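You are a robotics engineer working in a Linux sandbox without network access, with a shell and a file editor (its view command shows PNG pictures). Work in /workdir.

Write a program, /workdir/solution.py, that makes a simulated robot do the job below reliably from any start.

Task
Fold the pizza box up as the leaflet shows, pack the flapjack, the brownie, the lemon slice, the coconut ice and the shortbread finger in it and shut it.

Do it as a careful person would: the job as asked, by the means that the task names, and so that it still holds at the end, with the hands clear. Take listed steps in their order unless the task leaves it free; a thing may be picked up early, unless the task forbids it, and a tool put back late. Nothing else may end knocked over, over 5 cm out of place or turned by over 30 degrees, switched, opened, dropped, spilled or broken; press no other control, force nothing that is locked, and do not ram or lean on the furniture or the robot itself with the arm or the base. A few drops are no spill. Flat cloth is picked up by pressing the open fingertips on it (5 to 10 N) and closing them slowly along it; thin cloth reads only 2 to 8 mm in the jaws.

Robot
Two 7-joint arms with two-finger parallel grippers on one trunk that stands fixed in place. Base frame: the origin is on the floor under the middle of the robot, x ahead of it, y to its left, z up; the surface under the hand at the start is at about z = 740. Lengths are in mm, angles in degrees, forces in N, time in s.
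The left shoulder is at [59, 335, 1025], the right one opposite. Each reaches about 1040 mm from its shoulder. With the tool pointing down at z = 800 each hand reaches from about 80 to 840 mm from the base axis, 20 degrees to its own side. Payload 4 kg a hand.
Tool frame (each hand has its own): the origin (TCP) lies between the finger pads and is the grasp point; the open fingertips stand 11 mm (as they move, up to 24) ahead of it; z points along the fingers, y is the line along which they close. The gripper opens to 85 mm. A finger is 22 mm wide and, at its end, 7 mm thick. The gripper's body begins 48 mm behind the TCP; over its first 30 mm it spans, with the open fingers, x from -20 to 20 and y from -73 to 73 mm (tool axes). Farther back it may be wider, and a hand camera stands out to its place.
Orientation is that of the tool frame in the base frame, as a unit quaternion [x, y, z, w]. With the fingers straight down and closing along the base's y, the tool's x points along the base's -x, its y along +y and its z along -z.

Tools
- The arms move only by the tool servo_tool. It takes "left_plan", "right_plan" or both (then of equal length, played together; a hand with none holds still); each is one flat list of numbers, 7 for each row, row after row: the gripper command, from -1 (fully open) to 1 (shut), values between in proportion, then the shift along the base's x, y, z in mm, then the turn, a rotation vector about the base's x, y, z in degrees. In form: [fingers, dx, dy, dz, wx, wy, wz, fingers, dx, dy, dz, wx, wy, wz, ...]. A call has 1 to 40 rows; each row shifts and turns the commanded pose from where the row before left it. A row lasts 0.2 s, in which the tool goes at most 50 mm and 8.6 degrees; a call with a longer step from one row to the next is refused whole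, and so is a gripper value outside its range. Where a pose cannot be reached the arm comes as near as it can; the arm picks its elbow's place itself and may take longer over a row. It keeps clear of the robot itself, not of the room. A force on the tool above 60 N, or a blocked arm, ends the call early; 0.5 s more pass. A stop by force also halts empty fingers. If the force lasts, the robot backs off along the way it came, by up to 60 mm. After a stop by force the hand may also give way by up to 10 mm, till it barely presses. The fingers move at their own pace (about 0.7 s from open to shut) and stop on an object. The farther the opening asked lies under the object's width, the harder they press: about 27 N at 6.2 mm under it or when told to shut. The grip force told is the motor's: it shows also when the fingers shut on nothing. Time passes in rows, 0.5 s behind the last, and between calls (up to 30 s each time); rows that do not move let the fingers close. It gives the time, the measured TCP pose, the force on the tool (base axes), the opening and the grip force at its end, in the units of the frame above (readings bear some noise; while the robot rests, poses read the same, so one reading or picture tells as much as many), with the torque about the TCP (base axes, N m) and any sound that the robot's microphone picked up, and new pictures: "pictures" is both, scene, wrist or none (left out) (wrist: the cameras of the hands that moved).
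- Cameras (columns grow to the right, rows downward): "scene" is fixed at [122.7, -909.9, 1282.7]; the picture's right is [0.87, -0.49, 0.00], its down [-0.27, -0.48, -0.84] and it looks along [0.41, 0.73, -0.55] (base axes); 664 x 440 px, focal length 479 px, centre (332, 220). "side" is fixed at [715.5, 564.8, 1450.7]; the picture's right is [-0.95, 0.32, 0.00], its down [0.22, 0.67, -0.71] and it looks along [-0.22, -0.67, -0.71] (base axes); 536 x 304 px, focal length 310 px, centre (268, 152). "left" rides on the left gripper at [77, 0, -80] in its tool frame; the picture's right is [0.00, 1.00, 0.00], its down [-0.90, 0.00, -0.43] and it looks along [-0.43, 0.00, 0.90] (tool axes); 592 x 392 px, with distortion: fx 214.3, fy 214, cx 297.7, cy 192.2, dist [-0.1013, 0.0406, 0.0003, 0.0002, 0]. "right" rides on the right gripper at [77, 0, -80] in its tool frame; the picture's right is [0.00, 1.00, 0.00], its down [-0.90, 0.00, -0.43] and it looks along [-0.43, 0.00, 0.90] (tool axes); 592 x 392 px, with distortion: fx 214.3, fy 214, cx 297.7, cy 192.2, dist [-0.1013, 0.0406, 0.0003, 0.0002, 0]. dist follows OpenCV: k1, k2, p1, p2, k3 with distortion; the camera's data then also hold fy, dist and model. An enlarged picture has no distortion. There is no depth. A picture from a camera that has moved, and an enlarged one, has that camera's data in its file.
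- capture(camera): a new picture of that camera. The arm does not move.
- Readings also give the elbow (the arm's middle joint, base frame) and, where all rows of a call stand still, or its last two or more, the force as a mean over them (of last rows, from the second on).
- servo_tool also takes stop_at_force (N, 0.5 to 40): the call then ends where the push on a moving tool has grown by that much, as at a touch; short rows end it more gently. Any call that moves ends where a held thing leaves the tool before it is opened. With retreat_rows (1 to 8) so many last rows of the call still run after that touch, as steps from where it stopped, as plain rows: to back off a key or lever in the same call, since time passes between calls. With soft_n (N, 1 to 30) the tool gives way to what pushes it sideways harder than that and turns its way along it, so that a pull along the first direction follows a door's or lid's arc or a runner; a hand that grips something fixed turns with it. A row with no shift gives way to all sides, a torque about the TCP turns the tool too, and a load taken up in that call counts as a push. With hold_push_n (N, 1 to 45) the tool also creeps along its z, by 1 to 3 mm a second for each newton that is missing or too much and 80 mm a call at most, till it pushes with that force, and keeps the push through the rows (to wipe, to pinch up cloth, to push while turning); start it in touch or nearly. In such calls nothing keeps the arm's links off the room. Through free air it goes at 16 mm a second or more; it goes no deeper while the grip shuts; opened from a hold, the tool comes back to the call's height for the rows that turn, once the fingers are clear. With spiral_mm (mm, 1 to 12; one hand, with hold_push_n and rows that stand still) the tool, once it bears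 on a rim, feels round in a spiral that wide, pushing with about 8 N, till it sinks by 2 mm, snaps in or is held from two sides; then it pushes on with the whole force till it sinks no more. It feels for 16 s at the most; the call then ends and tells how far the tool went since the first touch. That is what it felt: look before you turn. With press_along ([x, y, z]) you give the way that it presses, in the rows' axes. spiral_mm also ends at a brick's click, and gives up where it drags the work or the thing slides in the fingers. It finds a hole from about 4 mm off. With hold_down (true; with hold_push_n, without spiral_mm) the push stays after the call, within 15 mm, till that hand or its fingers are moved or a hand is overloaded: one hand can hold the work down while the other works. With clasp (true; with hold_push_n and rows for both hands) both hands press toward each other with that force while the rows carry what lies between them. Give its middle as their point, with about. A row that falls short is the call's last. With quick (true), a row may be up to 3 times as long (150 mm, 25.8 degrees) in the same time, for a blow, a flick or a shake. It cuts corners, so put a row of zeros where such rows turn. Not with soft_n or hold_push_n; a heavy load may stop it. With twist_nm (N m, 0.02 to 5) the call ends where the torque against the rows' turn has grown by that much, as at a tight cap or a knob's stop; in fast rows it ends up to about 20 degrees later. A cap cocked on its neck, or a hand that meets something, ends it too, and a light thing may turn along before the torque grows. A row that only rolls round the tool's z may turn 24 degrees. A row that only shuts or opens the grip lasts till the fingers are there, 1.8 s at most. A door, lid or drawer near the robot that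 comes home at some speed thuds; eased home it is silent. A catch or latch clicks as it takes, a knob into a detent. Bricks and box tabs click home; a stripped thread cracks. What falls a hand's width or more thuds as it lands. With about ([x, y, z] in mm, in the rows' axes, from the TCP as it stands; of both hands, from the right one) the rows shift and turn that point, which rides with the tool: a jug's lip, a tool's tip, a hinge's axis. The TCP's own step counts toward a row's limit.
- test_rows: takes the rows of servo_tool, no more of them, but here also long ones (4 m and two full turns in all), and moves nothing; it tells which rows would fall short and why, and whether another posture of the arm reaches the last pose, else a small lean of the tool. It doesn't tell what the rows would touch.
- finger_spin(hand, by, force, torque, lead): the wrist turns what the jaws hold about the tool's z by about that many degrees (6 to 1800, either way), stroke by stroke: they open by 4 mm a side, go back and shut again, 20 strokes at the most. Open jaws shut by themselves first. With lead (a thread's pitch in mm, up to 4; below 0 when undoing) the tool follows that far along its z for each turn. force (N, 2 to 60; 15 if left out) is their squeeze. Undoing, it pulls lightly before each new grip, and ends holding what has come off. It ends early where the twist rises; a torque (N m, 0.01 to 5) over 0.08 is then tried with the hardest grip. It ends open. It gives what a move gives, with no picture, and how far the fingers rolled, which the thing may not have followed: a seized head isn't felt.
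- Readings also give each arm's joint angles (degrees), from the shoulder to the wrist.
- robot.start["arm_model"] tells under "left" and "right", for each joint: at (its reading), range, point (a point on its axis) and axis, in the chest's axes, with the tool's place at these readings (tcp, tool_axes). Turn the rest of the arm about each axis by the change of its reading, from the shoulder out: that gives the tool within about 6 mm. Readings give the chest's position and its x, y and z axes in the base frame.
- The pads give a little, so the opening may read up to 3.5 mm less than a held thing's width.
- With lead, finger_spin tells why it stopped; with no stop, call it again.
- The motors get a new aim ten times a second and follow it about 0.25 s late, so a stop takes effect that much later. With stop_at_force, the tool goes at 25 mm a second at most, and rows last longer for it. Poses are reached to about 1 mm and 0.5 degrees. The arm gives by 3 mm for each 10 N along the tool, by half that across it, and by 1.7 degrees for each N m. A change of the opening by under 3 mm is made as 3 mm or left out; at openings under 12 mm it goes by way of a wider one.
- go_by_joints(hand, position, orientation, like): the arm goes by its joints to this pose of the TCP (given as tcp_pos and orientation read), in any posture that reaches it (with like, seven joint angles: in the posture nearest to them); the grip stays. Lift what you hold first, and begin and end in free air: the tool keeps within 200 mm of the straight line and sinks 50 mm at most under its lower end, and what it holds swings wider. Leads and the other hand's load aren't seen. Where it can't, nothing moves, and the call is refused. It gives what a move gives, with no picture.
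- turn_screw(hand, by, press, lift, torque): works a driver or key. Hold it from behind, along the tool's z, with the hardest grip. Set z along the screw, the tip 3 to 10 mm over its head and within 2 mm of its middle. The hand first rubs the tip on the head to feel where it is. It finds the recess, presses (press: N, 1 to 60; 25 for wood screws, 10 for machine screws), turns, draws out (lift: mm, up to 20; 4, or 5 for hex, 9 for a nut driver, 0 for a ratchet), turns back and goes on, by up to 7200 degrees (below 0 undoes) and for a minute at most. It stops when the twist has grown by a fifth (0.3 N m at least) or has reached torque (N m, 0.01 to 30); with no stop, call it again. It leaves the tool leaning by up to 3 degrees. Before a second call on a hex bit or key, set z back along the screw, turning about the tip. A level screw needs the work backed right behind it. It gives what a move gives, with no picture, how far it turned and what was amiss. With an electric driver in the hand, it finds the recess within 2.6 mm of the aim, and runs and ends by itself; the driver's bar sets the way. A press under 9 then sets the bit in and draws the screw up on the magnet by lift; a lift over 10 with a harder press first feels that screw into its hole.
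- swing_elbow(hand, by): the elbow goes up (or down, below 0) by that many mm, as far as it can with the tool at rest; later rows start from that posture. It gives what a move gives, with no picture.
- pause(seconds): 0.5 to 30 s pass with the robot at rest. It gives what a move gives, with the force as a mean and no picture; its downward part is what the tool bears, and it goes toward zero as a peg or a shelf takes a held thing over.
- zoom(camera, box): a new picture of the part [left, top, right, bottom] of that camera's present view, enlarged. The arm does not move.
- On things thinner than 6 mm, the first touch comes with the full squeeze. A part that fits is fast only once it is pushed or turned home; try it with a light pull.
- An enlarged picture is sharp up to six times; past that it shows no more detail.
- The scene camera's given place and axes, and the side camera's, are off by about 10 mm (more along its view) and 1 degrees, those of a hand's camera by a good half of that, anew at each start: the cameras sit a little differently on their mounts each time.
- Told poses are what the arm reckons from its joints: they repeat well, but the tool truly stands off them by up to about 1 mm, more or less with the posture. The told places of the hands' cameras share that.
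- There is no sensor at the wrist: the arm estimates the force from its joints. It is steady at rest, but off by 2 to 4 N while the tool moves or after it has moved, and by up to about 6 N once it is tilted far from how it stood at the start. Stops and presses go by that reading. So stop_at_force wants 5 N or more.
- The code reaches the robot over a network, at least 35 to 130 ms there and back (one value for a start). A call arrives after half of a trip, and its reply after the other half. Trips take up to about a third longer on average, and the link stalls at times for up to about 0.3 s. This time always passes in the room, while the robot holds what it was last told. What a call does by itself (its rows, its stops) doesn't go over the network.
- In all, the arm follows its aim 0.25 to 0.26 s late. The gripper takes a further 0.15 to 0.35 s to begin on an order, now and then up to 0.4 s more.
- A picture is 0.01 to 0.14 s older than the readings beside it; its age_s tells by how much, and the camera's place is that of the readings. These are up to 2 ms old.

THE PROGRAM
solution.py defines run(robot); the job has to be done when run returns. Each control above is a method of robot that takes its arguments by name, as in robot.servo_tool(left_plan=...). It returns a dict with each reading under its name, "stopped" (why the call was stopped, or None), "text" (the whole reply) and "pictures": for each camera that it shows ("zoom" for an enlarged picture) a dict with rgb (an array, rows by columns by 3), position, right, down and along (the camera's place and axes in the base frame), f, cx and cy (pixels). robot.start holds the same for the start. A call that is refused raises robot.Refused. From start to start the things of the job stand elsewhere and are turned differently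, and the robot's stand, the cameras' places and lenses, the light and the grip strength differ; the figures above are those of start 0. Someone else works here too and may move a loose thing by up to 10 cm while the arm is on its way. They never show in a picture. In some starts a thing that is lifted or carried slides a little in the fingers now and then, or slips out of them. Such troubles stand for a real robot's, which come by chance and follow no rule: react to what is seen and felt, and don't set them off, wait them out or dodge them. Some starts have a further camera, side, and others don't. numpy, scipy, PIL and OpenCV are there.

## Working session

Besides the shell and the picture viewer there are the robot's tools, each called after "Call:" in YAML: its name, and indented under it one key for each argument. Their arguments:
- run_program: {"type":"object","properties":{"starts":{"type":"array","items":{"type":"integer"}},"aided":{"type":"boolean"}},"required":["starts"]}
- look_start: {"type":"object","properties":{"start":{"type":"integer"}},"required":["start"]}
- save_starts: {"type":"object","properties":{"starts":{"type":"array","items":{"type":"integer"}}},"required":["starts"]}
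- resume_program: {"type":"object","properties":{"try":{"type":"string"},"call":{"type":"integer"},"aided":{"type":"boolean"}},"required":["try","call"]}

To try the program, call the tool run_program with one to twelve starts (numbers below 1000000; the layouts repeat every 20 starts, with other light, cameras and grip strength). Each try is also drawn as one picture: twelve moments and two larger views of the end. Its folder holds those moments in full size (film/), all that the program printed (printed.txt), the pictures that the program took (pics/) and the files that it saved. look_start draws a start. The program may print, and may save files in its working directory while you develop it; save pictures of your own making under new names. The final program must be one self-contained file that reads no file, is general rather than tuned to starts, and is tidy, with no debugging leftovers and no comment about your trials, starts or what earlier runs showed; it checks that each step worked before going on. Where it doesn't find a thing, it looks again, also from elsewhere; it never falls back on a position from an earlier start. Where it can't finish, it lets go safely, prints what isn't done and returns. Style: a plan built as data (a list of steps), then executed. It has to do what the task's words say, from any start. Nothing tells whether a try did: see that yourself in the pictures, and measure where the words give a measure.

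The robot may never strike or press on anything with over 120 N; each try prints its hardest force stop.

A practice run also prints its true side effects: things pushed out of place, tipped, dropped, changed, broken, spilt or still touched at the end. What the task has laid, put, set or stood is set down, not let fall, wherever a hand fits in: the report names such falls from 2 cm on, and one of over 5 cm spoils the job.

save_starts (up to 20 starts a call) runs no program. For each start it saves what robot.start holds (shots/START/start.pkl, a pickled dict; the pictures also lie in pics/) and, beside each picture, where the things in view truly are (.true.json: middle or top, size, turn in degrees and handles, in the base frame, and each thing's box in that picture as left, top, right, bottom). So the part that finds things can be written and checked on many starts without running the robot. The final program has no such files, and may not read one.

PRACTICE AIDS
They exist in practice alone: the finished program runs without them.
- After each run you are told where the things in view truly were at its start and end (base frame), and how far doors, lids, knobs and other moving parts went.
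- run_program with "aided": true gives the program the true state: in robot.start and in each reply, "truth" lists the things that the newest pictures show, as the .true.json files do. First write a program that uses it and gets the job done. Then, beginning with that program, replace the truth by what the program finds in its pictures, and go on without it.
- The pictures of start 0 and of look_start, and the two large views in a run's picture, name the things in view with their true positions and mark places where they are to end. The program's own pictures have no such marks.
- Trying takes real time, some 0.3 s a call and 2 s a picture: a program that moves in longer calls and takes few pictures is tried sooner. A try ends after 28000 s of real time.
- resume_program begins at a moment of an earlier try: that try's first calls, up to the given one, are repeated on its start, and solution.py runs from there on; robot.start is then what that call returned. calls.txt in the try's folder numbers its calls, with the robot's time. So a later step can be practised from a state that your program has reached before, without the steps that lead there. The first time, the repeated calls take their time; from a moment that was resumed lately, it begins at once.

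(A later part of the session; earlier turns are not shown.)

View /workdir/m_scene0.png

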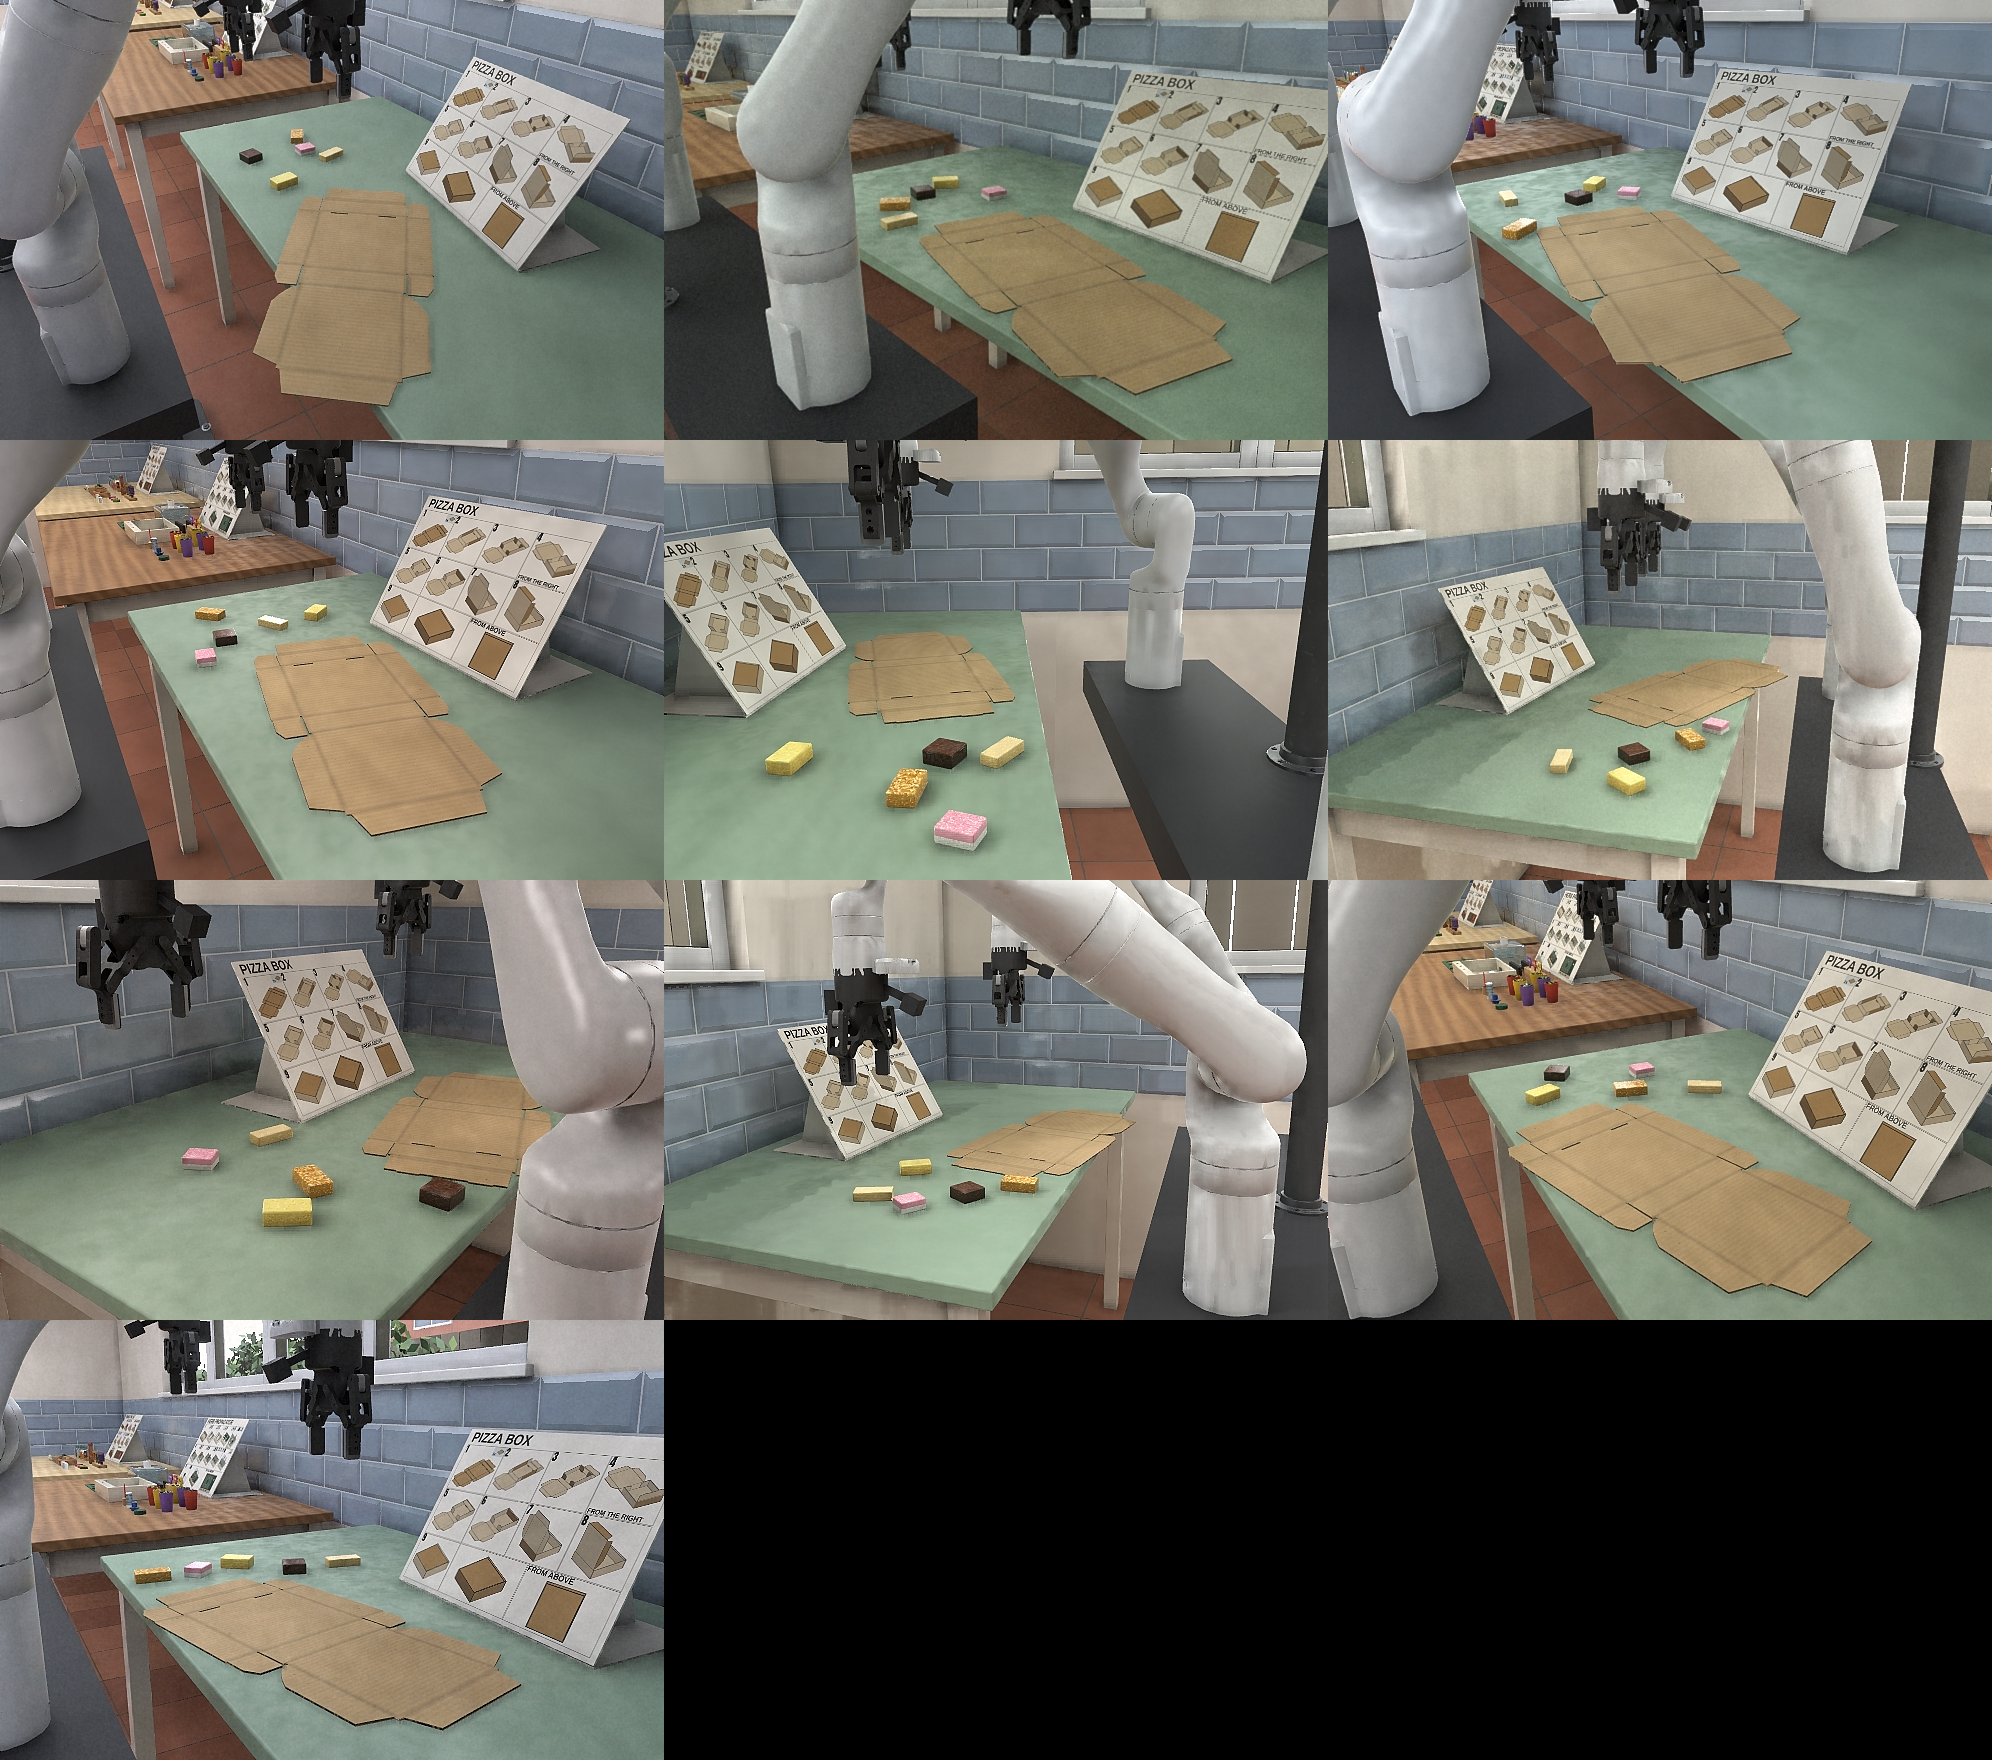

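```bash
cd /workdir; cat > solution.py <<'E'
import numpy as np
from PIL import Image
def run(robot):
    k=0
    for box in ([460,60,664,330],[470,85,560,150],[520,90,620,160],[580,100,664,180],[450,130,550,200],[520,150,610,230],[580,160,664,240],[450,180,560,270],[520,220,620,310],[170,220,360,350],[250,280,560,420],[170,220,560,430]):
        r=robot.zoom(camera='scene',box=box)
        Image.fromarray(r['pictures']['zoom']['rgb']).save(f'z{k}.png'); k+=1
    print(r['text'])
    for t in robot.start.get('truth',[]): print(t)
E
```

```text
(no output)
```

Call:
run_program:
  starts: [8]
  aided: true

```text
start 8: the program ran to its end; ended at 3 s after 12 calls; force stops 0; side effects: none; picture: runs/002_start8/film.png
truly, at the start (base frame, mm): pizza box middle [421.0, -182.0, 741.0], turned -164.0 degrees; flapjack middle [527.0, 49.0, 749.0], turned -15.0 degrees; pizza box inside top [421.0, -184.0, 743.0], turned -164.0 degrees; brownie middle [428.0, 193.0, 750.0], turned -126.0 degrees; lemon slice middle [368.0, 97.0, 750.0], turned -161.0 degrees; coconut ice middle [590.0, 126.0, 750.0], turned 179.0 degrees; shortbread finger middle [660.0, -10.0, 748.0], turned 149.0 degrees; pizza box back wall middle [454.0, -298.0, 741.0], turned to -0.0 degrees (shut 90.0, open 0.0); pizza box left back ear middle [565.0, -266.0, 741.0], turned to 0.0 degrees (shut 90.0, open 0.0); pizza box left side middle [532.0, -150.0, 741.0], turned to 0.0 degrees (shut 90.0, open 0.0); pizza box left front ear middle [499.0, -33.0, 741.0], turned to -0.0 degrees (shut 90.0, open 0.0); pizza box inner wall middle [373.0, -14.0, 741.0], turned to 0.0 degrees (shut 90.0, open 0.0); pizza box lid middle [486.0, -409.0, 741.0], turned to 0.0 degrees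 (shut 90.0, open 0.0); pizza box right back ear middle [343.0, -329.0, 741.0], turned to 0.0 degrees (shut 90.0, open 0.0); pizza box left lid wing middle [588.0, -383.0, 741.0], turned to 0.0 degrees (shut 90.0, open 0.0); pizza box wall top middle [380.0, -39.0, 741.0], turned to -0.0 degrees (shut 90.0, open 0.0)
truly, at the end (base frame, mm): pizza box middle [421.0, -182.0, 741.0], turned -164.0 degrees; flapjack middle [527.0, 49.0, 749.0], turned -15.0 degrees; pizza box inside top [421.0, -184.0, 743.0], turned -164.0 degrees; brownie middle [428.0, 193.0, 750.0], turned -126.0 degrees; lemon slice middle [368.0, 97.0, 750.0], turned -161.0 degrees; coconut ice middle [590.0, 126.0, 750.0], turned 179.0 degrees; shortbread finger middle [660.0, -10.0, 748.0], turned 149.0 degrees; pizza box back wall middle [454.0, -298.0, 741.0], turned to -0.0 degrees (shut 90.0, open 0.0); pizza box left back ear middle [565.0, -266.0, 741.0], turned to 0.0 degrees (shut 90.0, open 0.0); pizza box left side middle [532.0, -150.0, 741.0], turned to 0.0 degrees (shut 90.0, open 0.0); pizza box left front ear middle [499.0, -33.0, 741.0], turned to -0.0 degrees (shut 90.0, open 0.0); pizza box inner wall middle [373.0, -14.0, 741.0], turned to 0.0 degrees (shut 90.0, open 0.0); pizza box lid middle [486.0, -409.0, 741.0], turned to 0.0 degrees (shut 90.0, open 0.0); pizza box right back ear middle [343.0, -329.0, 741.0], turned to 0.0 degrees (shut 90.0, open 0.0); pizza box left lid wing middle [588.0, -383.0, 741.0], turned to 0.0 degrees (shut 90.0, open 0.0); pizza box wall top middle [380.0, -39.0, 741.0], turned to -0.0 degrees (shut 90.0, open 0.0)
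truly, parts that move: pizza box back wall turns from 90 (shut) to 0 (open) degrees: -0 at the start, -0 to -0 on the way, -0 at the end; pizza box left back ear turns from 90 (shut) to 0 (open) degrees: 0 at the start, 0 to 0 on the way, 0 at the end; pizza box left side turns from 90 (shut) to 0 (open) degrees: 0 at the start, 0 to 0 on the way, 0 at the end; pizza box left front ear turns from 90 (shut) to 0 (open) degrees: -0 at the start, -0 to -0 on the way, -0 at the end; pizza box inner wall turns from 90 (shut) to 0 (open) degrees: 0 at the start, 0 to 0 on the way, 0 at the end; pizza box lid turns from 90 (shut) to 0 (open) degrees: 0 at the start, 0 to 0 on the way, 0 at the end; pizza box right back ear turns from 90 (shut) to 0 (open) degrees: 0 at the start, 0 to 0 on the way, 0 at the end; pizza box left lid wing turns from 90 (shut) to 0 (open) degrees: 0 at the start, 0 to 0 on the way, 0 at the end
{'name': 'pizza box inside', 'top': [421.0, -184.0, 743.0], 'size': [156.0, 156.0], 'yaw': -164.0}
{'name': 'brownie', 'centre': [428.0, 193.0, 750.0], 'size': [44.0, 44.0, 21.0], 'yaw': -126.0, 'tilt': 0, 'foot_top_z': [740.0, 761.0]}
{'name': 'lemon slice', 'centre': [368.0, 97.0, 750.0], 'size': [58.0, 34.0, 21.0], 'yaw': -161.0, 'tilt': 0, 'foot_top_z': [740.0, 761.0]}
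{'name': 'coconut ice', 'centre': [590.0, 126.0, 750.0], 'size': [44.0, 36.0, 20.0], 'yaw': 179.0, 'tilt': 0, 'foot_top_z': [740.0, 760.0]}
{'name': 'shortbread finger', 'centre': [660.0, -10.0, 748.0], 'size': [66.0, 28.0, 17.0], 'yaw': 149.0, 'tilt': 0, 'foot_top_z': [740.0, 757.0]}
{'name': 'pizza box back wall', 'centre': [454.0, -298.0, 741.0], 'moves': 'turns', 'axis': [-0.96, -0.27, 0.0], 'pivot': [447.0, -275.0, 741.0], 'now': -0.0, 'shut_open': [90.0, 0.0]}
{'name': 'pizza box left back ear', 'centre': [565.0, -266.0, 741.0], 'handles': [[561.0, -288.0, 741.0]], 'moves': 'turns', 'axis': [-0.96, -0.27, 0.0], 'pivot': [558.0, -240.0, 741.0], 'now': 0.0, 'shut_open': [90.0, 0.0]}
{'name': 'pizza box left side', 'centre': [532.0, -150.0, 741.0], 'moves': 'turns', 'axis': [0.27, -0.96, 0.0], 'pivot': [509.0, -157.0, 741.0], 'now': 0.0, 'shut_open': [90.0, 0.0]}
{'name': 'pizza box left front ear', 'centre': [499.0, -33.0, 741.0], 'handles': [[483.0, -13.0, 741.0]], 'moves': 'turns', 'axis': [0.96, 0.27, 0.0], 'pivot': [507.0, -60.0, 741.0], 'now': -0.0, 'shut_open': [90.0, 0.0]}
{'name': 'pizza box inner wall', 'centre': [373.0, -14.0, 741.0], 'handles': [[369.0, 1.0, 741.0]], 'moves': 'turns', 'axis': [0.96, 0.27, 0.0], 'pivot': [379.0, -36.0, 741.0], 'now': 0.0, 'shut_open': [90.0, 0.0]}
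{'name': 'pizza box lid', 'centre': [486.0, -409.0, 741.0], 'moves': 'turns', 'axis': [-0.96, -0.27, 0.0], 'pivot': [461.0, -321.0, 741.0], 'now': 0.0, 'shut_open': [90.0, 0.0]}
{'name': 'pizza box right back ear', 'centre': [343.0, -329.0, 741.0], 'handles': [[352.0, -348.0, 741.0]], 'moves': 'turns', 'axis': [-0.96, -0.27, 0.0], 'pivot': [335.0, -303.0, 741.0], 'now': 0.0, 'shut_open': [90.0, 0.0]}
{'name': 'pizza box left lid wing', 'centre': [588.0, -383.0, 741.0], 'handles': [[604.0, -390.0, 741.0]], 'moves': 'turns', 'axis': [0.27, -0.96, 0.0], 'pivot': [569.0, -385.0, 741.0], 'now': 0.0, 'shut_open': [90.0, 0.0]}
{'name': 'pizza box wall top', 'centre': [380.0, -39.0, 741.0], 'moves': 'turns', 'axis': [0.96, 0.27, 0.0], 'pivot': [381.0, -43.0, 741.0], 'now': -0.0, 'shut_open': [90.0, 0.0]}
```

```bash
cd /workdir; ls -R runs | head -60; cat runs/002_start8/calls.txt | head -5; python3 -c "
from PIL import Image
import glob
for f in sorted(glob.glob('runs/002_start8/z*.png')): print(f,Image.open(f).size)"
```

```text
runs:
002_start8

runs/002_start8:
calls.txt
film
film.png
pics
printed.txt
solution.py
z0.png
z1.png
z10.png
z11.png
z2.png
z3.png
z4.png
z5.png
z6.png
z7.png
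z8.png
z9.png

runs/002_start8/film:
00_0s.png
01_0s.png
02_0s.png
03_0s.png
04_0s.png
05_0s.png
06_3s.png
07_3s.png
08_3s.png
09_3s.png
10_3s.png
11_3s.png

runs/002_start8/pics:
000_left.json
000_left.png
000_right.json
000_right.png
000_scene.json
000_scene.png
000_side.json
000_side.png
001_zoom.json
001_zoom.png
002_zoom.json
002_zoom.png
003_zoom.json
003_zoom.png
004_zoom.json
004_zoom.png
005_zoom.json
005_zoom.png
006_zoom.json
006_zoom.png
007_zoom.json
007_zoom.png
1 0.1 s zoom
2 0.3 s zoom
3 0.5 s zoom
4 0.8 s zoom
5 1.0 s zoom
runs/002_start8/z0.png (664, 440)
runs/002_start8/z1.png (664, 440)
runs/002_start8/z10.png (664, 440)
runs/002_start8/z11.png (664, 440)
runs/002_start8/z2.png (664, 440)
runs/002_start8/z3.png (664, 440)
runs/002_start8/z4.png (664, 440)
runs/002_start8/z5.png (664, 440)
runs/002_start8/z6.png (664, 440)
runs/002_start8/z7.png (664, 440)
runs/002_start8/z8.png (664, 440)
runs/002_start8/z9.png (664, 440)
```

View /workdir/runs/002_start8/z0.png

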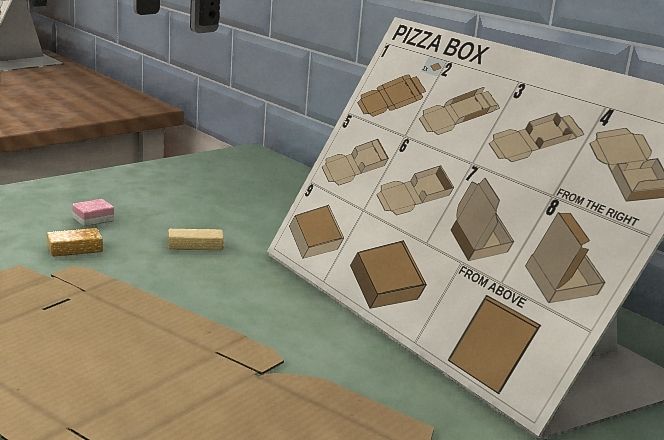

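```bash
cd /workdir; python3 -c "
from PIL import Image
M=Image.new('RGB',(664*3,440*3))
for i,k in enumerate([1,2,3,4,5,6,7,8,11]): M.paste(Image.open(f'runs/002_start8/z{k}.png'),((i%3)*664,(i//3)*440))
M.save('m.png')"
```

```text
(no output)
```

View /workdir/m.png

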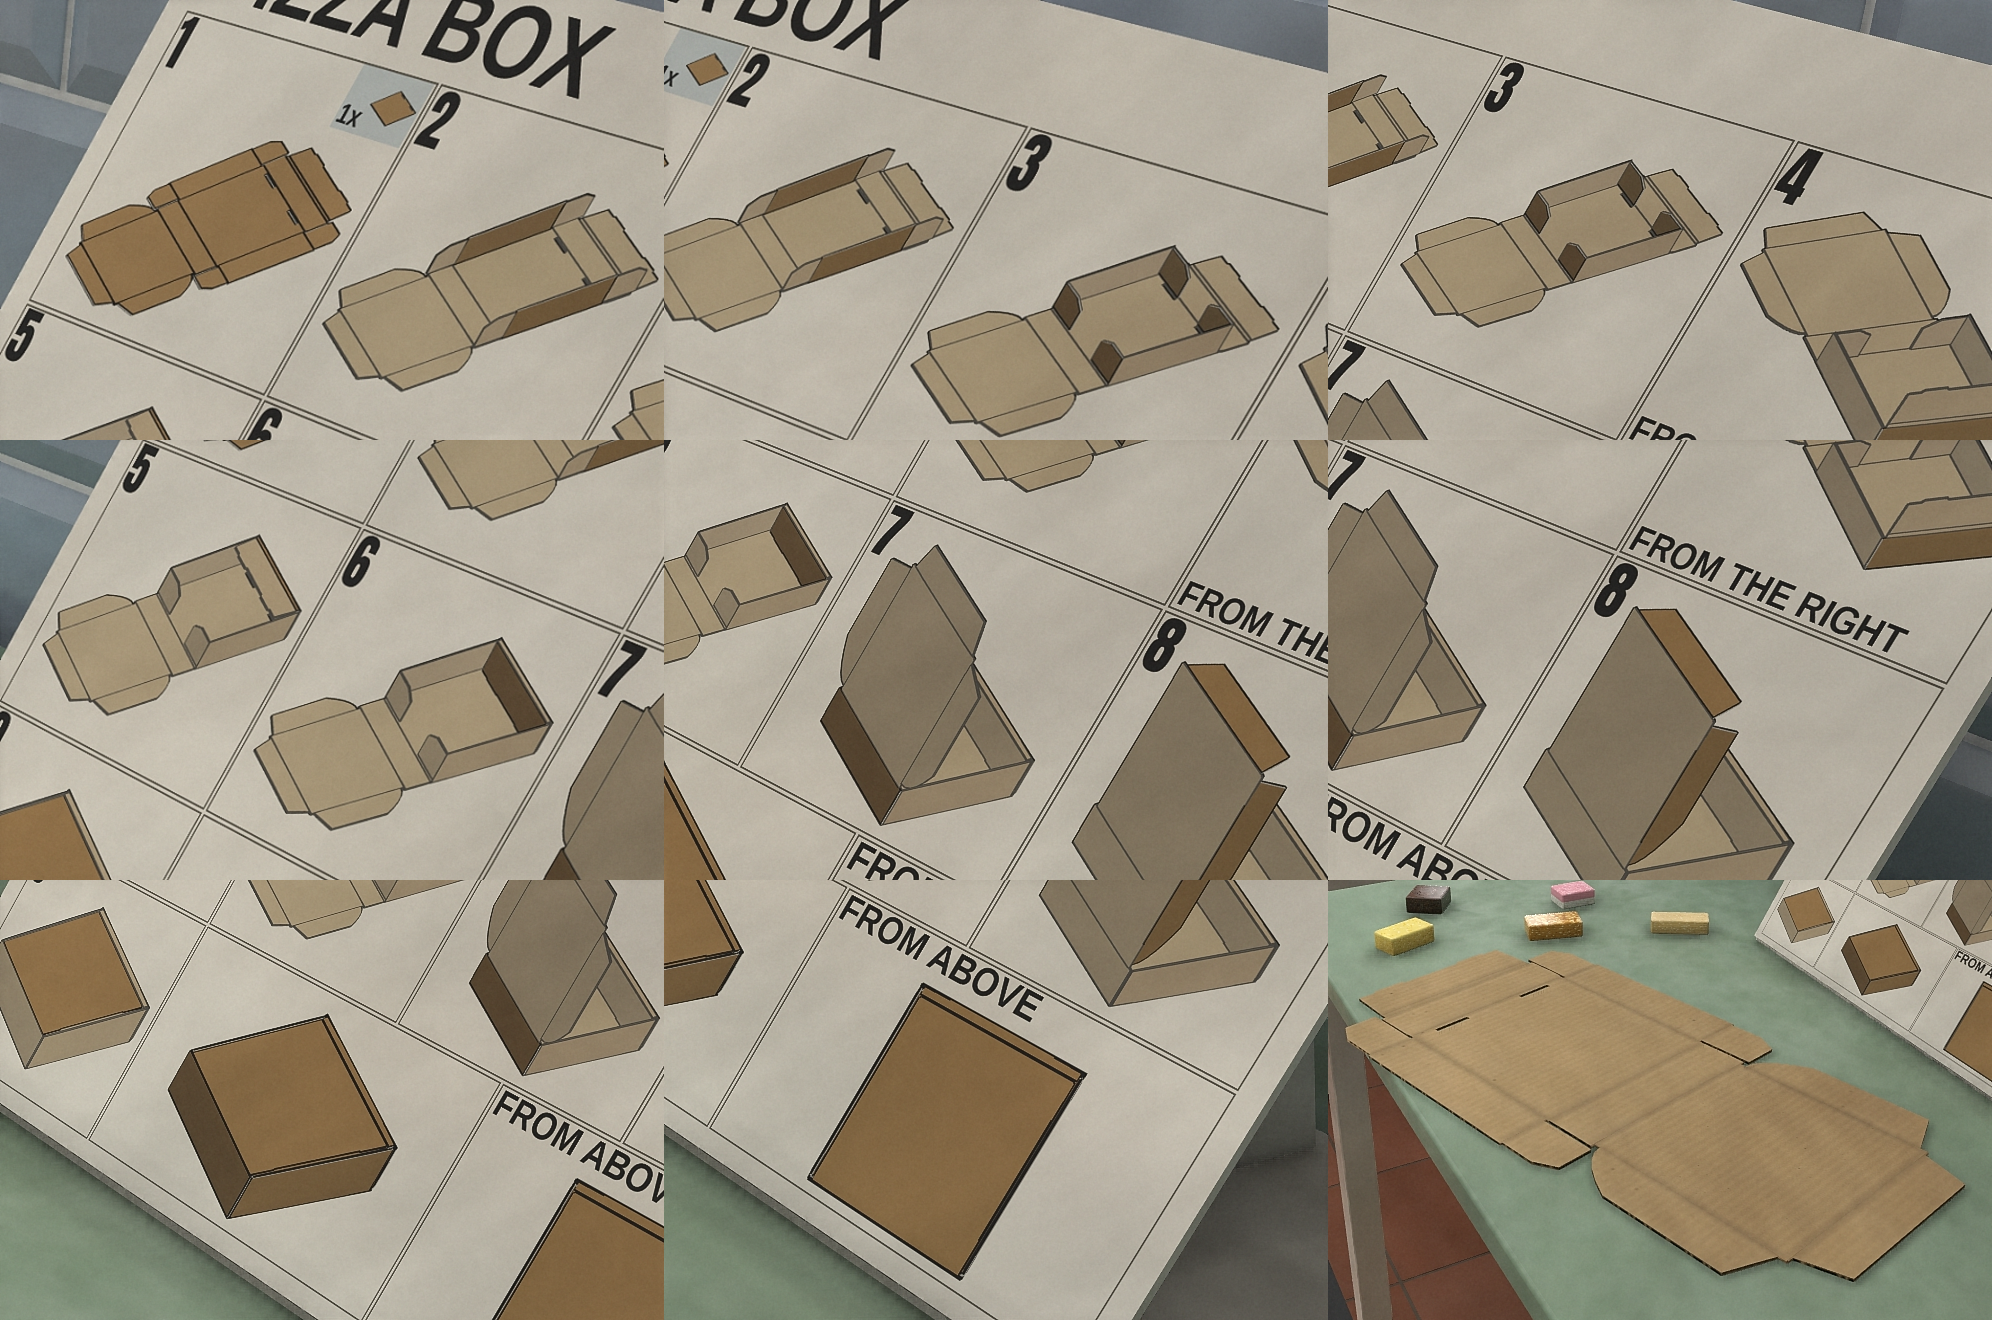

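```bash
cd /workdir; mkdir -p dev; cat > dev/lib.py <<'E'
import numpy as np, cv2, pickle, time
from scipy.spatial.transform import Rotation as Rot
from PIL import Image
np.set_printoptions(precision=1, suppress=True, linewidth=200)
def unit(v):
    v=np.asarray(v,float); return v/np.linalg.norm(v)
def rz(a): return Rot.from_euler('z',a,degrees=True).as_matrix()
def rv(ax,a): return Rot.from_rotvec(unit(ax)*np.radians(a)).as_matrix()
def tool(z,y):
    z=unit(z); y=np.asarray(y,float); y=unit(y-z*(y@z)); return np.column_stack([np.cross(y,z),y,z])
def gcmd(w): return float(np.clip(1-2*w/85.0,-1,1))
class Bot:
    def __init__(s,robot):
        s.r=robot; s.last=robot.start; s.p={}; s.R={}; s.w={}; s.n=0
        for h in('left','right'):
            s.sync(h); s.w[h]=s.last[h+'_width'] if s.last[h+'_grasp_force']<5 else 0
    def sync(s,h):
        s.p[h]=np.array(s.last[h+'_tcp_pos'],float); s.R[h]=Rot.from_quat(s.last[h+'_orientation']).as_matrix()
    def rows(s,h,way,step=45,turn=8):
        p,R,w=s.p[h],s.R[h],s.w[h]; out=[]
        for q in way:
            p2=p if q[0] is None else np.asarray(q[0],float); R2=R if q[1] is None else q[1]
            if len(q)>2 and q[2] is not None: w=q[2]
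            d=p2-p; r=np.degrees(Rot.from_matrix(R2@R.T).as_rotvec())
            n=max(1,int(np.ceil(max(np.linalg.norm(d)/step,np.linalg.norm(r)/turn)-1e-6)))
            if len(q)>3: n=max(n,q[3])
            out+=[[gcmd(w),*(d/n),*(r/n)]]*n; p,R=p2,R2
        return out,(p,R,w)
    def go(s,left=None,right=None,step=45,turn=8,tag='',**kw):
        P={};E={}
        for h,way in(('left',left),('right',right)):
            if way: P[h],E[h]=s.rows(h,way,step,turn)
        n=max(len(v) for v in P.values())
        for h in P: P[h]=P[h]+[[P[h][-1][0],0,0,0,0,0,0]]*(n-len(P[h]))
        for i in range(0,n,40):
            s.last=r=s.r.servo_tool(**{h+'_plan':[float(x) for row in P[h][i:i+40] for x in row] for h in P},**kw); s.n+=1
            if r['stopped']: break
        for h in P:
            s.p[h],s.R[h],s.w[h]=E[h]
            err=np.array(r[h+'_tcp_pos'])-s.p[h]
            ea=np.degrees(Rot.from_matrix(Rot.from_quat(r[h+'_orientation']).as_matrix()@s.R[h].T).magnitude())
            print(f"[{s.n}] {tag} {h[0]} t={r['time_s']} err={err} {ea:.1f} F={np.array(r[h+'_ft_force'])} w={r[h+'_width']} g={r[h+'_grasp_force']}", r['stopped'] or '', [l for l in r['text'].split('\n') if 'sound' in l or 'short' in l] or '')
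            if r['stopped'] or kw.get('hold_push_n') or kw.get('soft_n'): s.sync(h)
        return r
    def cap(s,cam,name=None,box=None):
        r=s.r.zoom(camera=cam,box=box) if box else s.r.capture(camera=cam); s.n+=1
        p=r['pictures']['zoom' if box else cam]
        if name: Image.fromarray(p['rgb']).save(name+'.png')
        s.truth={t['name'].replace('pizza box ',''):t for t in r.get('truth',[])}
        return p
def project(p,X):
    d=np.asarray(X,float)-p['position']; z=d@p['along']; x=d@p['right']/z; y=d@p['down']/z
    if 'dist' in p:
        k1,k2,p1,p2,k3=p['dist']; r2=x*x+y*y; g=1+k1*r2+k2*r2*r2+k3*r2**3
        x,y=x*g+2*p1*x*y+p2*(r2+2*x*x),y*g+p1*(r2+2*y*y)+2*p2*x*y
    return np.stack([p['cx']+p['f']*x,p['cy']+p.get('fy',p['f'])*y],-1)
E
cat > mk.sh <<'E'
#!/bin/bash
cd /workdir; cat "$@" > solution.py; python3 -c "import ast;ast.parse(open('solution.py').read())"
E
chmod +x mk.sh
cat > dev/e1.py <<'E'
def run(robot):
    b=Bot(robot)
    T={t['name']:t for t in robot.start['truth']}['pizza box']
    c=np.array(T['centre']); B=rz(T['yaw'])
    pics=[]
    for y in (-120,20,150,290):
        # camera straight down
        R=rv([0,1,0],25.5)@tool([0,0,-1],[0,1,0])
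        cam=c+B@[0,y,0]+[0,0,300]
        p=cam-R@[77,0,-80]
        b.go(right=[(p,R)])
        pics.append(b.cap('right'))
        pics.append(b.cap('right',box=[298-135,192-90,298+135,192+90]))
        pics.append(b.cap('right',box=[298-90,192-120,298+90,192]))
        pics.append(b.cap('right',box=[298-90,192,298+90,192+120]))
    print(b.last['text'])
    pickle.dump((T,pics),open('pics.pkl','wb'))
    # look at the left gripper
    R=tool([0,-1,0],[0,0,1])
    b.go(right=[([450,-150,1050],tool([0,0,-1],[0,1,0]))],left=[([500,100,950],tool([0,0,-1],[0,1,0]))])
    for w in (85,40,0):
        b.go(left=[(None,None,w,6)])
        p=b.cap('side',f'side{w}')
        u=project(p,b.p['left']+[0,0,50])
        p=b.cap('side',f'grip{w}',[u[0]-70,u[1]-40,u[0]+70,u[1]+40])
E
./mk.sh dev/lib.py dev/e1.py
```

```text
(no output)
```

Call:
run_program:
  starts: [12]
  aided: true

```text
start 12: the program crashed; ended at 13 s after 24 calls; force stops 0; side effects: none; picture: runs/003_start12/film.png
truly, at the start (base frame, mm): pizza box middle [480.0, -235.0, 741.0], turned 178.0 degrees; flapjack middle [657.0, 53.0, 749.0], turned 13.0 degrees; pizza box inside top [480.0, -237.0, 743.0], turned 178.0 degrees; brownie middle [453.0, 40.0, 750.0], turned 95.0 degrees; lemon slice middle [566.0, 110.0, 750.0], turned -98.0 degrees; coconut ice middle [386.0, 58.0, 750.0], turned -154.0 degrees; shortbread finger middle [538.0, 38.0, 748.0], turned -163.0 degrees; pizza box back wall middle [476.0, -356.0, 741.0], turned to -0.0 degrees (shut 90.0, open 0.0); pizza box right side middle [364.0, -232.0, 741.0], turned to 0.0 degrees (shut 90.0, open 0.0); pizza box right back ear middle [361.0, -352.0, 741.0], turned to 0.0 degrees (shut 90.0, open 0.0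); pizza box left side middle [595.0, -239.0, 741.0], turned to 0.0 degrees (shut 90.0, open 0.0); pizza box left back ear middle [591.0, -359.0, 741.0], turned to 0.0 degrees (shut 90.0, open 0.0); pizza box lid middle [472.0, -471.0, 741.0], turned to 0.0 degrees (shut 90.0, open 0.0); pizza box front wall middle [483.0, -115.0, 741.0], turned to -0.0 degrees (shut 90.0, open 0.0); pizza box right lid wing middle [366.0, -471.0, 741.0], turned to 0.0 degrees (shut 90.0, open 0.0); pizza box right front ear middle [368.0, -109.0, 741.0], turned to -0.0 degrees (shut 90.0, open 0.0)
truly, at the end (base frame, mm): pizza box middle [480.0, -235.0, 741.0], turned 178.0 degrees; flapjack middle [657.0, 53.0, 749.0], turned 13.0 degrees; pizza box inside top [480.0, -237.0, 743.0], turned 178.0 degrees; brownie middle [453.0, 40.0, 750.0], turned 95.0 degrees; lemon slice middle [566.0, 110.0, 750.0], turned -98.0 degrees; coconut ice middle [386.0, 58.0, 750.0], turned -154.0 degrees; shortbread finger middle [538.0, 38.0, 748.0], turned -163.0 degrees; pizza box inner wall middle [485.0, -60.0, 741.0], turned to 0.0 degrees (shut 90.0, open 0.0); pizza box wall top middle [484.0, -87.0, 741.0], turned to -0.0 degrees (shut 90.0, open 0.0); pizza box front wall middle [483.0, -115.0, 741.0], turned to -0.0 degrees (shut 90.0, open 0.0); pizza box left front ear middle [599.0, -117.0, 741.0], turned to -0.0 degrees (shut 90.0, open 0.0); pizza box right front ear middle [368.0, -109.0, 741.0], turned to -0.0 degrees (shut 90.0, open 0.0); pizza box right side middle [364.0, -232.0, 741.0], turned to 0.0 degrees (shut 90.0, open 0.0); pizza box left side middle [595.0, -239.0, 741.0], turned to 0.0 degrees (shut 90.0, open 0.0); pizza box back wall middle [476.0, -356.0,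 741.0], turned to -0.0 degrees (shut 90.0, open 0.0); pizza box right back ear middle [361.0, -352.0, 741.0], turned to 0.0 degrees (shut 90.0, open 0.0)
truly, parts that move: pizza box back wall turns from 90 (shut) to 0 (open) degrees: -0 at the start, -0 to -0 on the way, -0 at the end; pizza box right side turns from 90 (shut) to 0 (open) degrees: 0 at the start, 0 to 0 on the way, 0 at the end; pizza box right back ear turns from 90 (shut) to 0 (open) degrees: 0 at the start, 0 to 0 on the way, 0 at the end; pizza box left side turns from 90 (shut) to 0 (open) degrees: 0 at the start, 0 to 0 on the way, 0 at the end; pizza box left back ear turns from 90 (shut) to 0 (open) degrees: 0 at the start, 0 to 0 on the way, 0 at the end; pizza box lid turns from 90 (shut) to 0 (open) degrees: 0 at the start, 0 to 0 on the way, 0 at the end; pizza box front wall turns from 90 (shut) to 0 (open) degrees: -0 at the start, -0 to -0 on the way, -0 at the end; pizza box right lid wing turns from 90 (shut) to 0 (open) degrees: 0 at the start, 0 to 0 on the way, 0 at the end
[1]  r t=2.3 err=[ 0.6 -1.6  0.3] 0.3 F=[ 1.7 -0.1 -0.7] w=85.2 g=0.0  
[6]  r t=4.8 err=[ 0.5 -0.2  0.4] 0.3 F=[ 0.7 -1.2  0. ] w=85.2 g=0.0  
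[11]  r t=6.3 err=[ 0.9 -0.3 -0. ] 0.3 F=[ 3.  -0.4 -1.1] w=85.2 g=0.0  
[16]  r t=8.2 err=[ 0.5 -0.8 -0.1] 0.1 F=[ 0.8 -0.7 -1.3] w=85.2 g=0.1  
time_s: 8.2
left_tcp_pos: [426.0, 172.0, 1067.9]
left_orientation: [-0.001, 1.0, 0.0, 0.0]
left_ft_force: [-0.2, -0.1, -0.8]
left_torque: [0.07, -0.14, 0.04]
left_width: 85.2
left_grasp_force: 0.1
left_joint angles: [-4.7, 15.7, -36.9, 87.4, 9.5, 80.0, 147.1]
left_elbow: [169.9, 346.0, 1431.1]
right_tcp_pos: [505.4, -525.6, 935.5]
right_orientation: [-0.001, 0.975, 0.0, -0.22]
right_ft_force: [0.8, -0.7, -1.3]
right_torque: [0.33, 0.02, -0.2]
right_width: 85.2
right_grasp_force: 0.1
right_joint angles: [-41.8, 62.0, -66.5, 58.5, 49.8, 111.8, 169.7]
right_elbow: [329.2, -583.1, 1226.9]
right joints allow a turn about the tool's z of: [360.0, -10.0]
chest position: [0.0, 0.1, 1024.7]
chest axes: [[1.0, -0.0001, 0.0], [0.0001, 1.0, 0.0], [0.0, 0.0, 1.0]]
[21]  l t=11.0 err=[ 0.  -0.4  0. ] 0.1 F=[1.3 1.3 0. ] w=85.2 g=0.0  
[21]  r t=11.0 err=[ 0.3 -0.5  0.1] 0.3 F=[-0.8 -0.3 -0.5] w=85.2 g=0.1  
[22]  l t=12.8 err=[ 0.  -0.4  0.2] 0.1 F=[ 1.3  1.1 -0.3] w=85.2 g=0.0  
Traceback (most recent call last):
  File "solution.py", line 81, in run
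    p=b.cap('side',f'grip{w}',[u[0]-70,u[1]-40,u[0]+70,u[1]+40])
  File "solution.py", line 46, in cap
    r=s.r.zoom(camera=cam,box=box) if box else s.r.capture(camera=cam); s.n+=1
      ~~~~~~~~^^^^^^^^^^^^^^^^^^^^
Refused: -30.137441052366455 is not a number from 0 to 304
```

```bash
cd /workdir; cat > dev/ortho.py <<'E'
exec(open('dev/lib.py').read())
T,pics=pickle.load(open('runs/003_start12/pics.pkl','rb'))
c=np.array(T['centre']); B=rz(T['yaw']); S=3
xs=np.arange(-160,160,1/S); ys=np.arange(-220,390,1/S)
Y,X=np.meshgrid(ys,xs)
W=np.stack([X,Y,np.zeros_like(X)],-1)@B.T+[c[0],c[1],743]
out=np.zeros(X.shape+(3,),np.uint8); best=np.full(X.shape,1e9)
for i,p in enumerate(pics):
    if i%4>1: continue
    uv=project(p,W).astype(np.float32)
    im=cv2.remap(p['rgb'],uv[...,0]-.5,uv[...,1]-.5,cv2.INTER_CUBIC)
    h,w=p['rgb'].shape[:2]
    ok=(uv[...,0]>0)&(uv[...,0]<w)&(uv[...,1]>0)&(uv[...,1]<h)
    d=np.linalg.norm(W-p['position'],axis=-1)+(0 if i%4 else 500)
    m=ok&(d<best); out[m]=im[m]; best[m]=d[m]
for x in range(-150,151,50):
    cv2.line(out,(0,(x+160)*S),(15,(x+160)*S),(255,0,0),1); cv2.putText(out,str(x),(16,(x+160)*S),0,.4,(255,0,0))
for y in range(-200,390,50):
    cv2.line(out,((y+220)*S,0),((y+220)*S,15),(255,0,0),1); cv2.putText(out,str(y),((y+220)*S,25),0,.4,(255,0,0))
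Image.fromarray(out).save('m.png')
E
python3 dev/ortho.py
```

```text
(no output)
```

View /workdir/m.png

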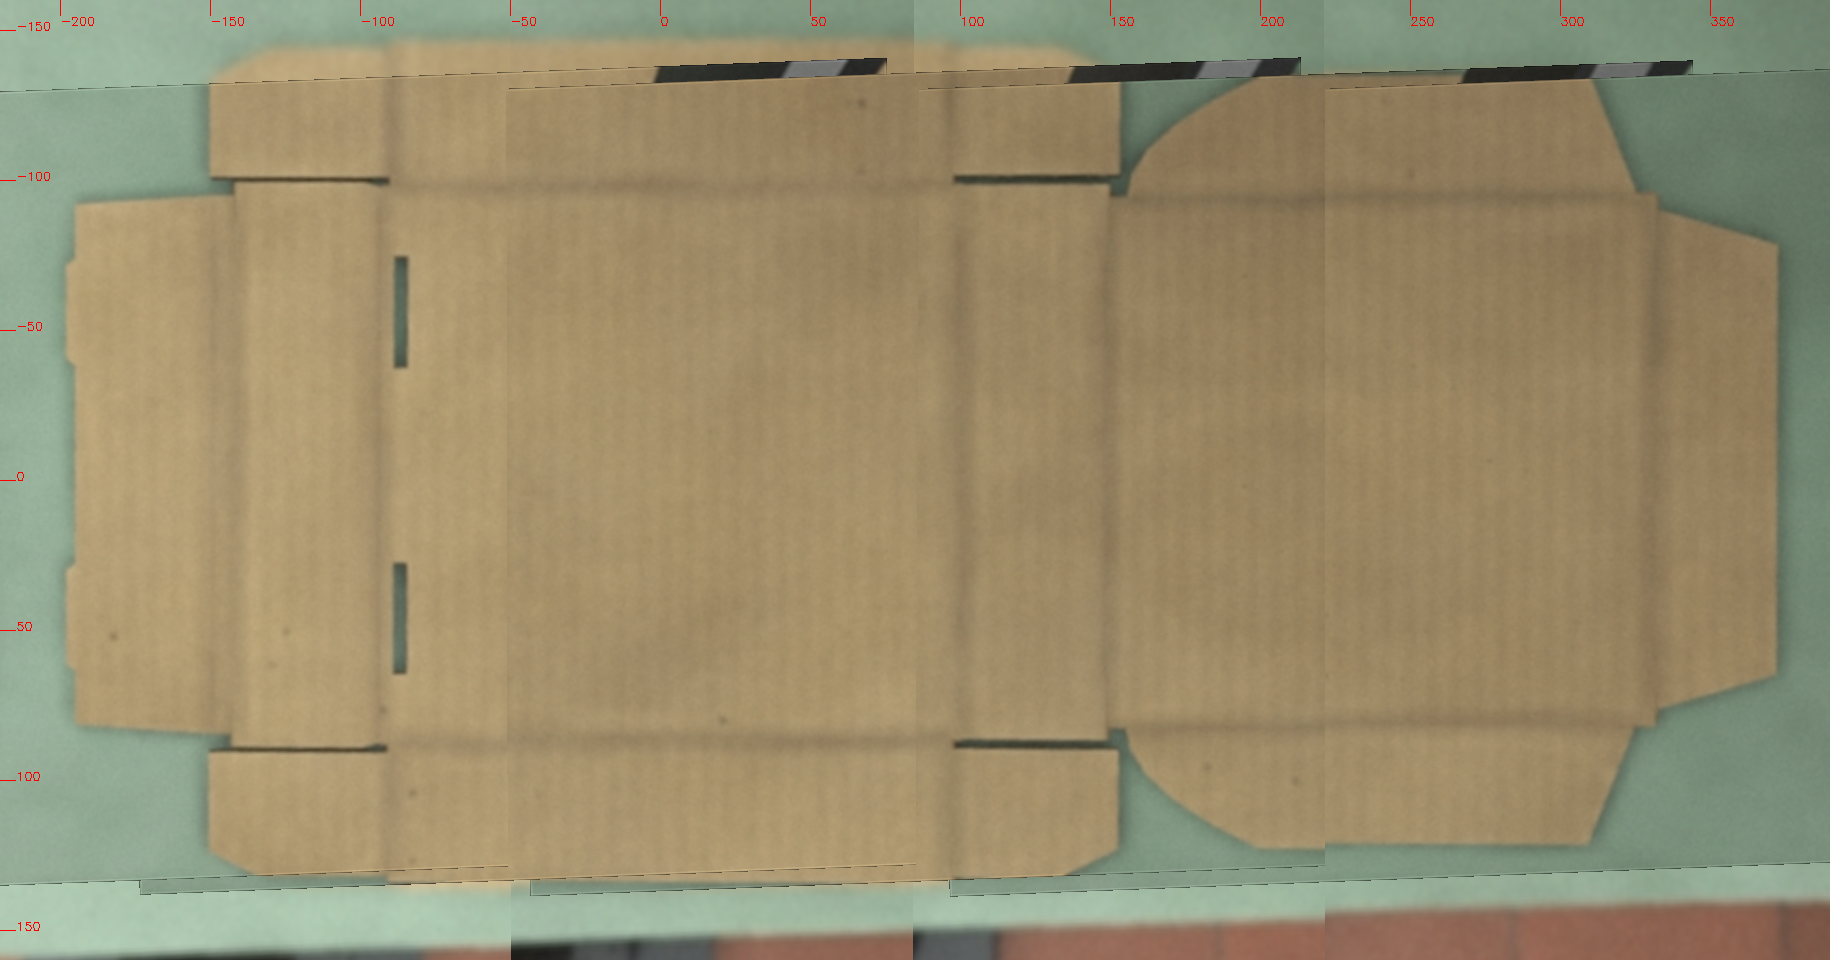

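```bash
cd /workdir; cat >> dev/lib.py <<'E'
SHORT={'right side':'RS','left side':'LS','right front ear':'RF','left front ear':'LF','right back ear':'RB','left back ear':'LB','front wall':'FW','wall top':'WT','inner wall':'IW','back wall':'BW','lid':'LID','right lid wing':'RW','left lid wing':'LW'}
def tr(r):
    T={t['name'].replace('pizza box ',''):t for t in r.get('truth',[])}
    o=' '.join(f"{SHORT.get(n,n)}={t['now']:.0f}" for n,t in sorted(T.items()) if 'now' in t and abs(t['now'])>0.5)
    b=T.get('pizza box')
    return (f"box {b['centre']} {b['yaw']} tilt {b['tilt']} " if b else 'nobox ')+o
E
sed -i "s/if 'sound' in l or 'short' in l\] or '')/if 'sound' in l or 'short' in l] or '', tr(r) if h==list(P)[-1] else '')/" dev/lib.py
cat > dev/e2.py <<'E'
def run(robot):
    b=Bot(robot)
    T={t['name']:t for t in robot.start['truth']}['pizza box']
    c=np.array(T['centre']); c[2]=740; B=rz(T['yaw'])
    W=lambda x,y,z: c+B@[x,y,z]
    s=robot.start['pictures']['scene']
    def shot(n,X,r=70):
        u=project(s,X); 
        x=np.clip(u[0],r,664-r); y=np.clip(u[1],r*.66,440-r*.66)
        b.cap('scene',n,[x-r,y-r*.66,x+r,y+r*.66])
    a=s['along']*[1,1,0]
    for k,(y,w) in enumerate(((s['right'],85),(s['right'],0),(a,0))):
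        R=tool([0,0,-1],y)
        if R[1,1]<0: R=tool([0,0,-1],-y)
        b.go(right=[([430,-300,800],R,w,8)])
        shot(f'g{k}',[430,-300,880],110)
    # hold
    RL=tool(B@[0,0.45,-1],B@[0,-1,0])
    RR=tool(B@[-0.0,0,-1],B@[0,-1,0])
    b.go(left=[(W(0,-50,60)-RL[:,2]*24,RL,0)],right=[(W(160,30,60),RR,0)])
    b.go(left=[(W(0,-50,0)-RL[:,2]*24,RL,0)],stop_at_force=5)
    print(b.p['left'])
    b.go(right=[(W(160,30,18),RR,0)],stop_at_force=5)
    print(b.p['right'])
    print(b.last['text'])
    shot('h0',W(50,0,50),150)
E
./mk.sh dev/lib.py dev/e2.py
```

```text
(no output)
```

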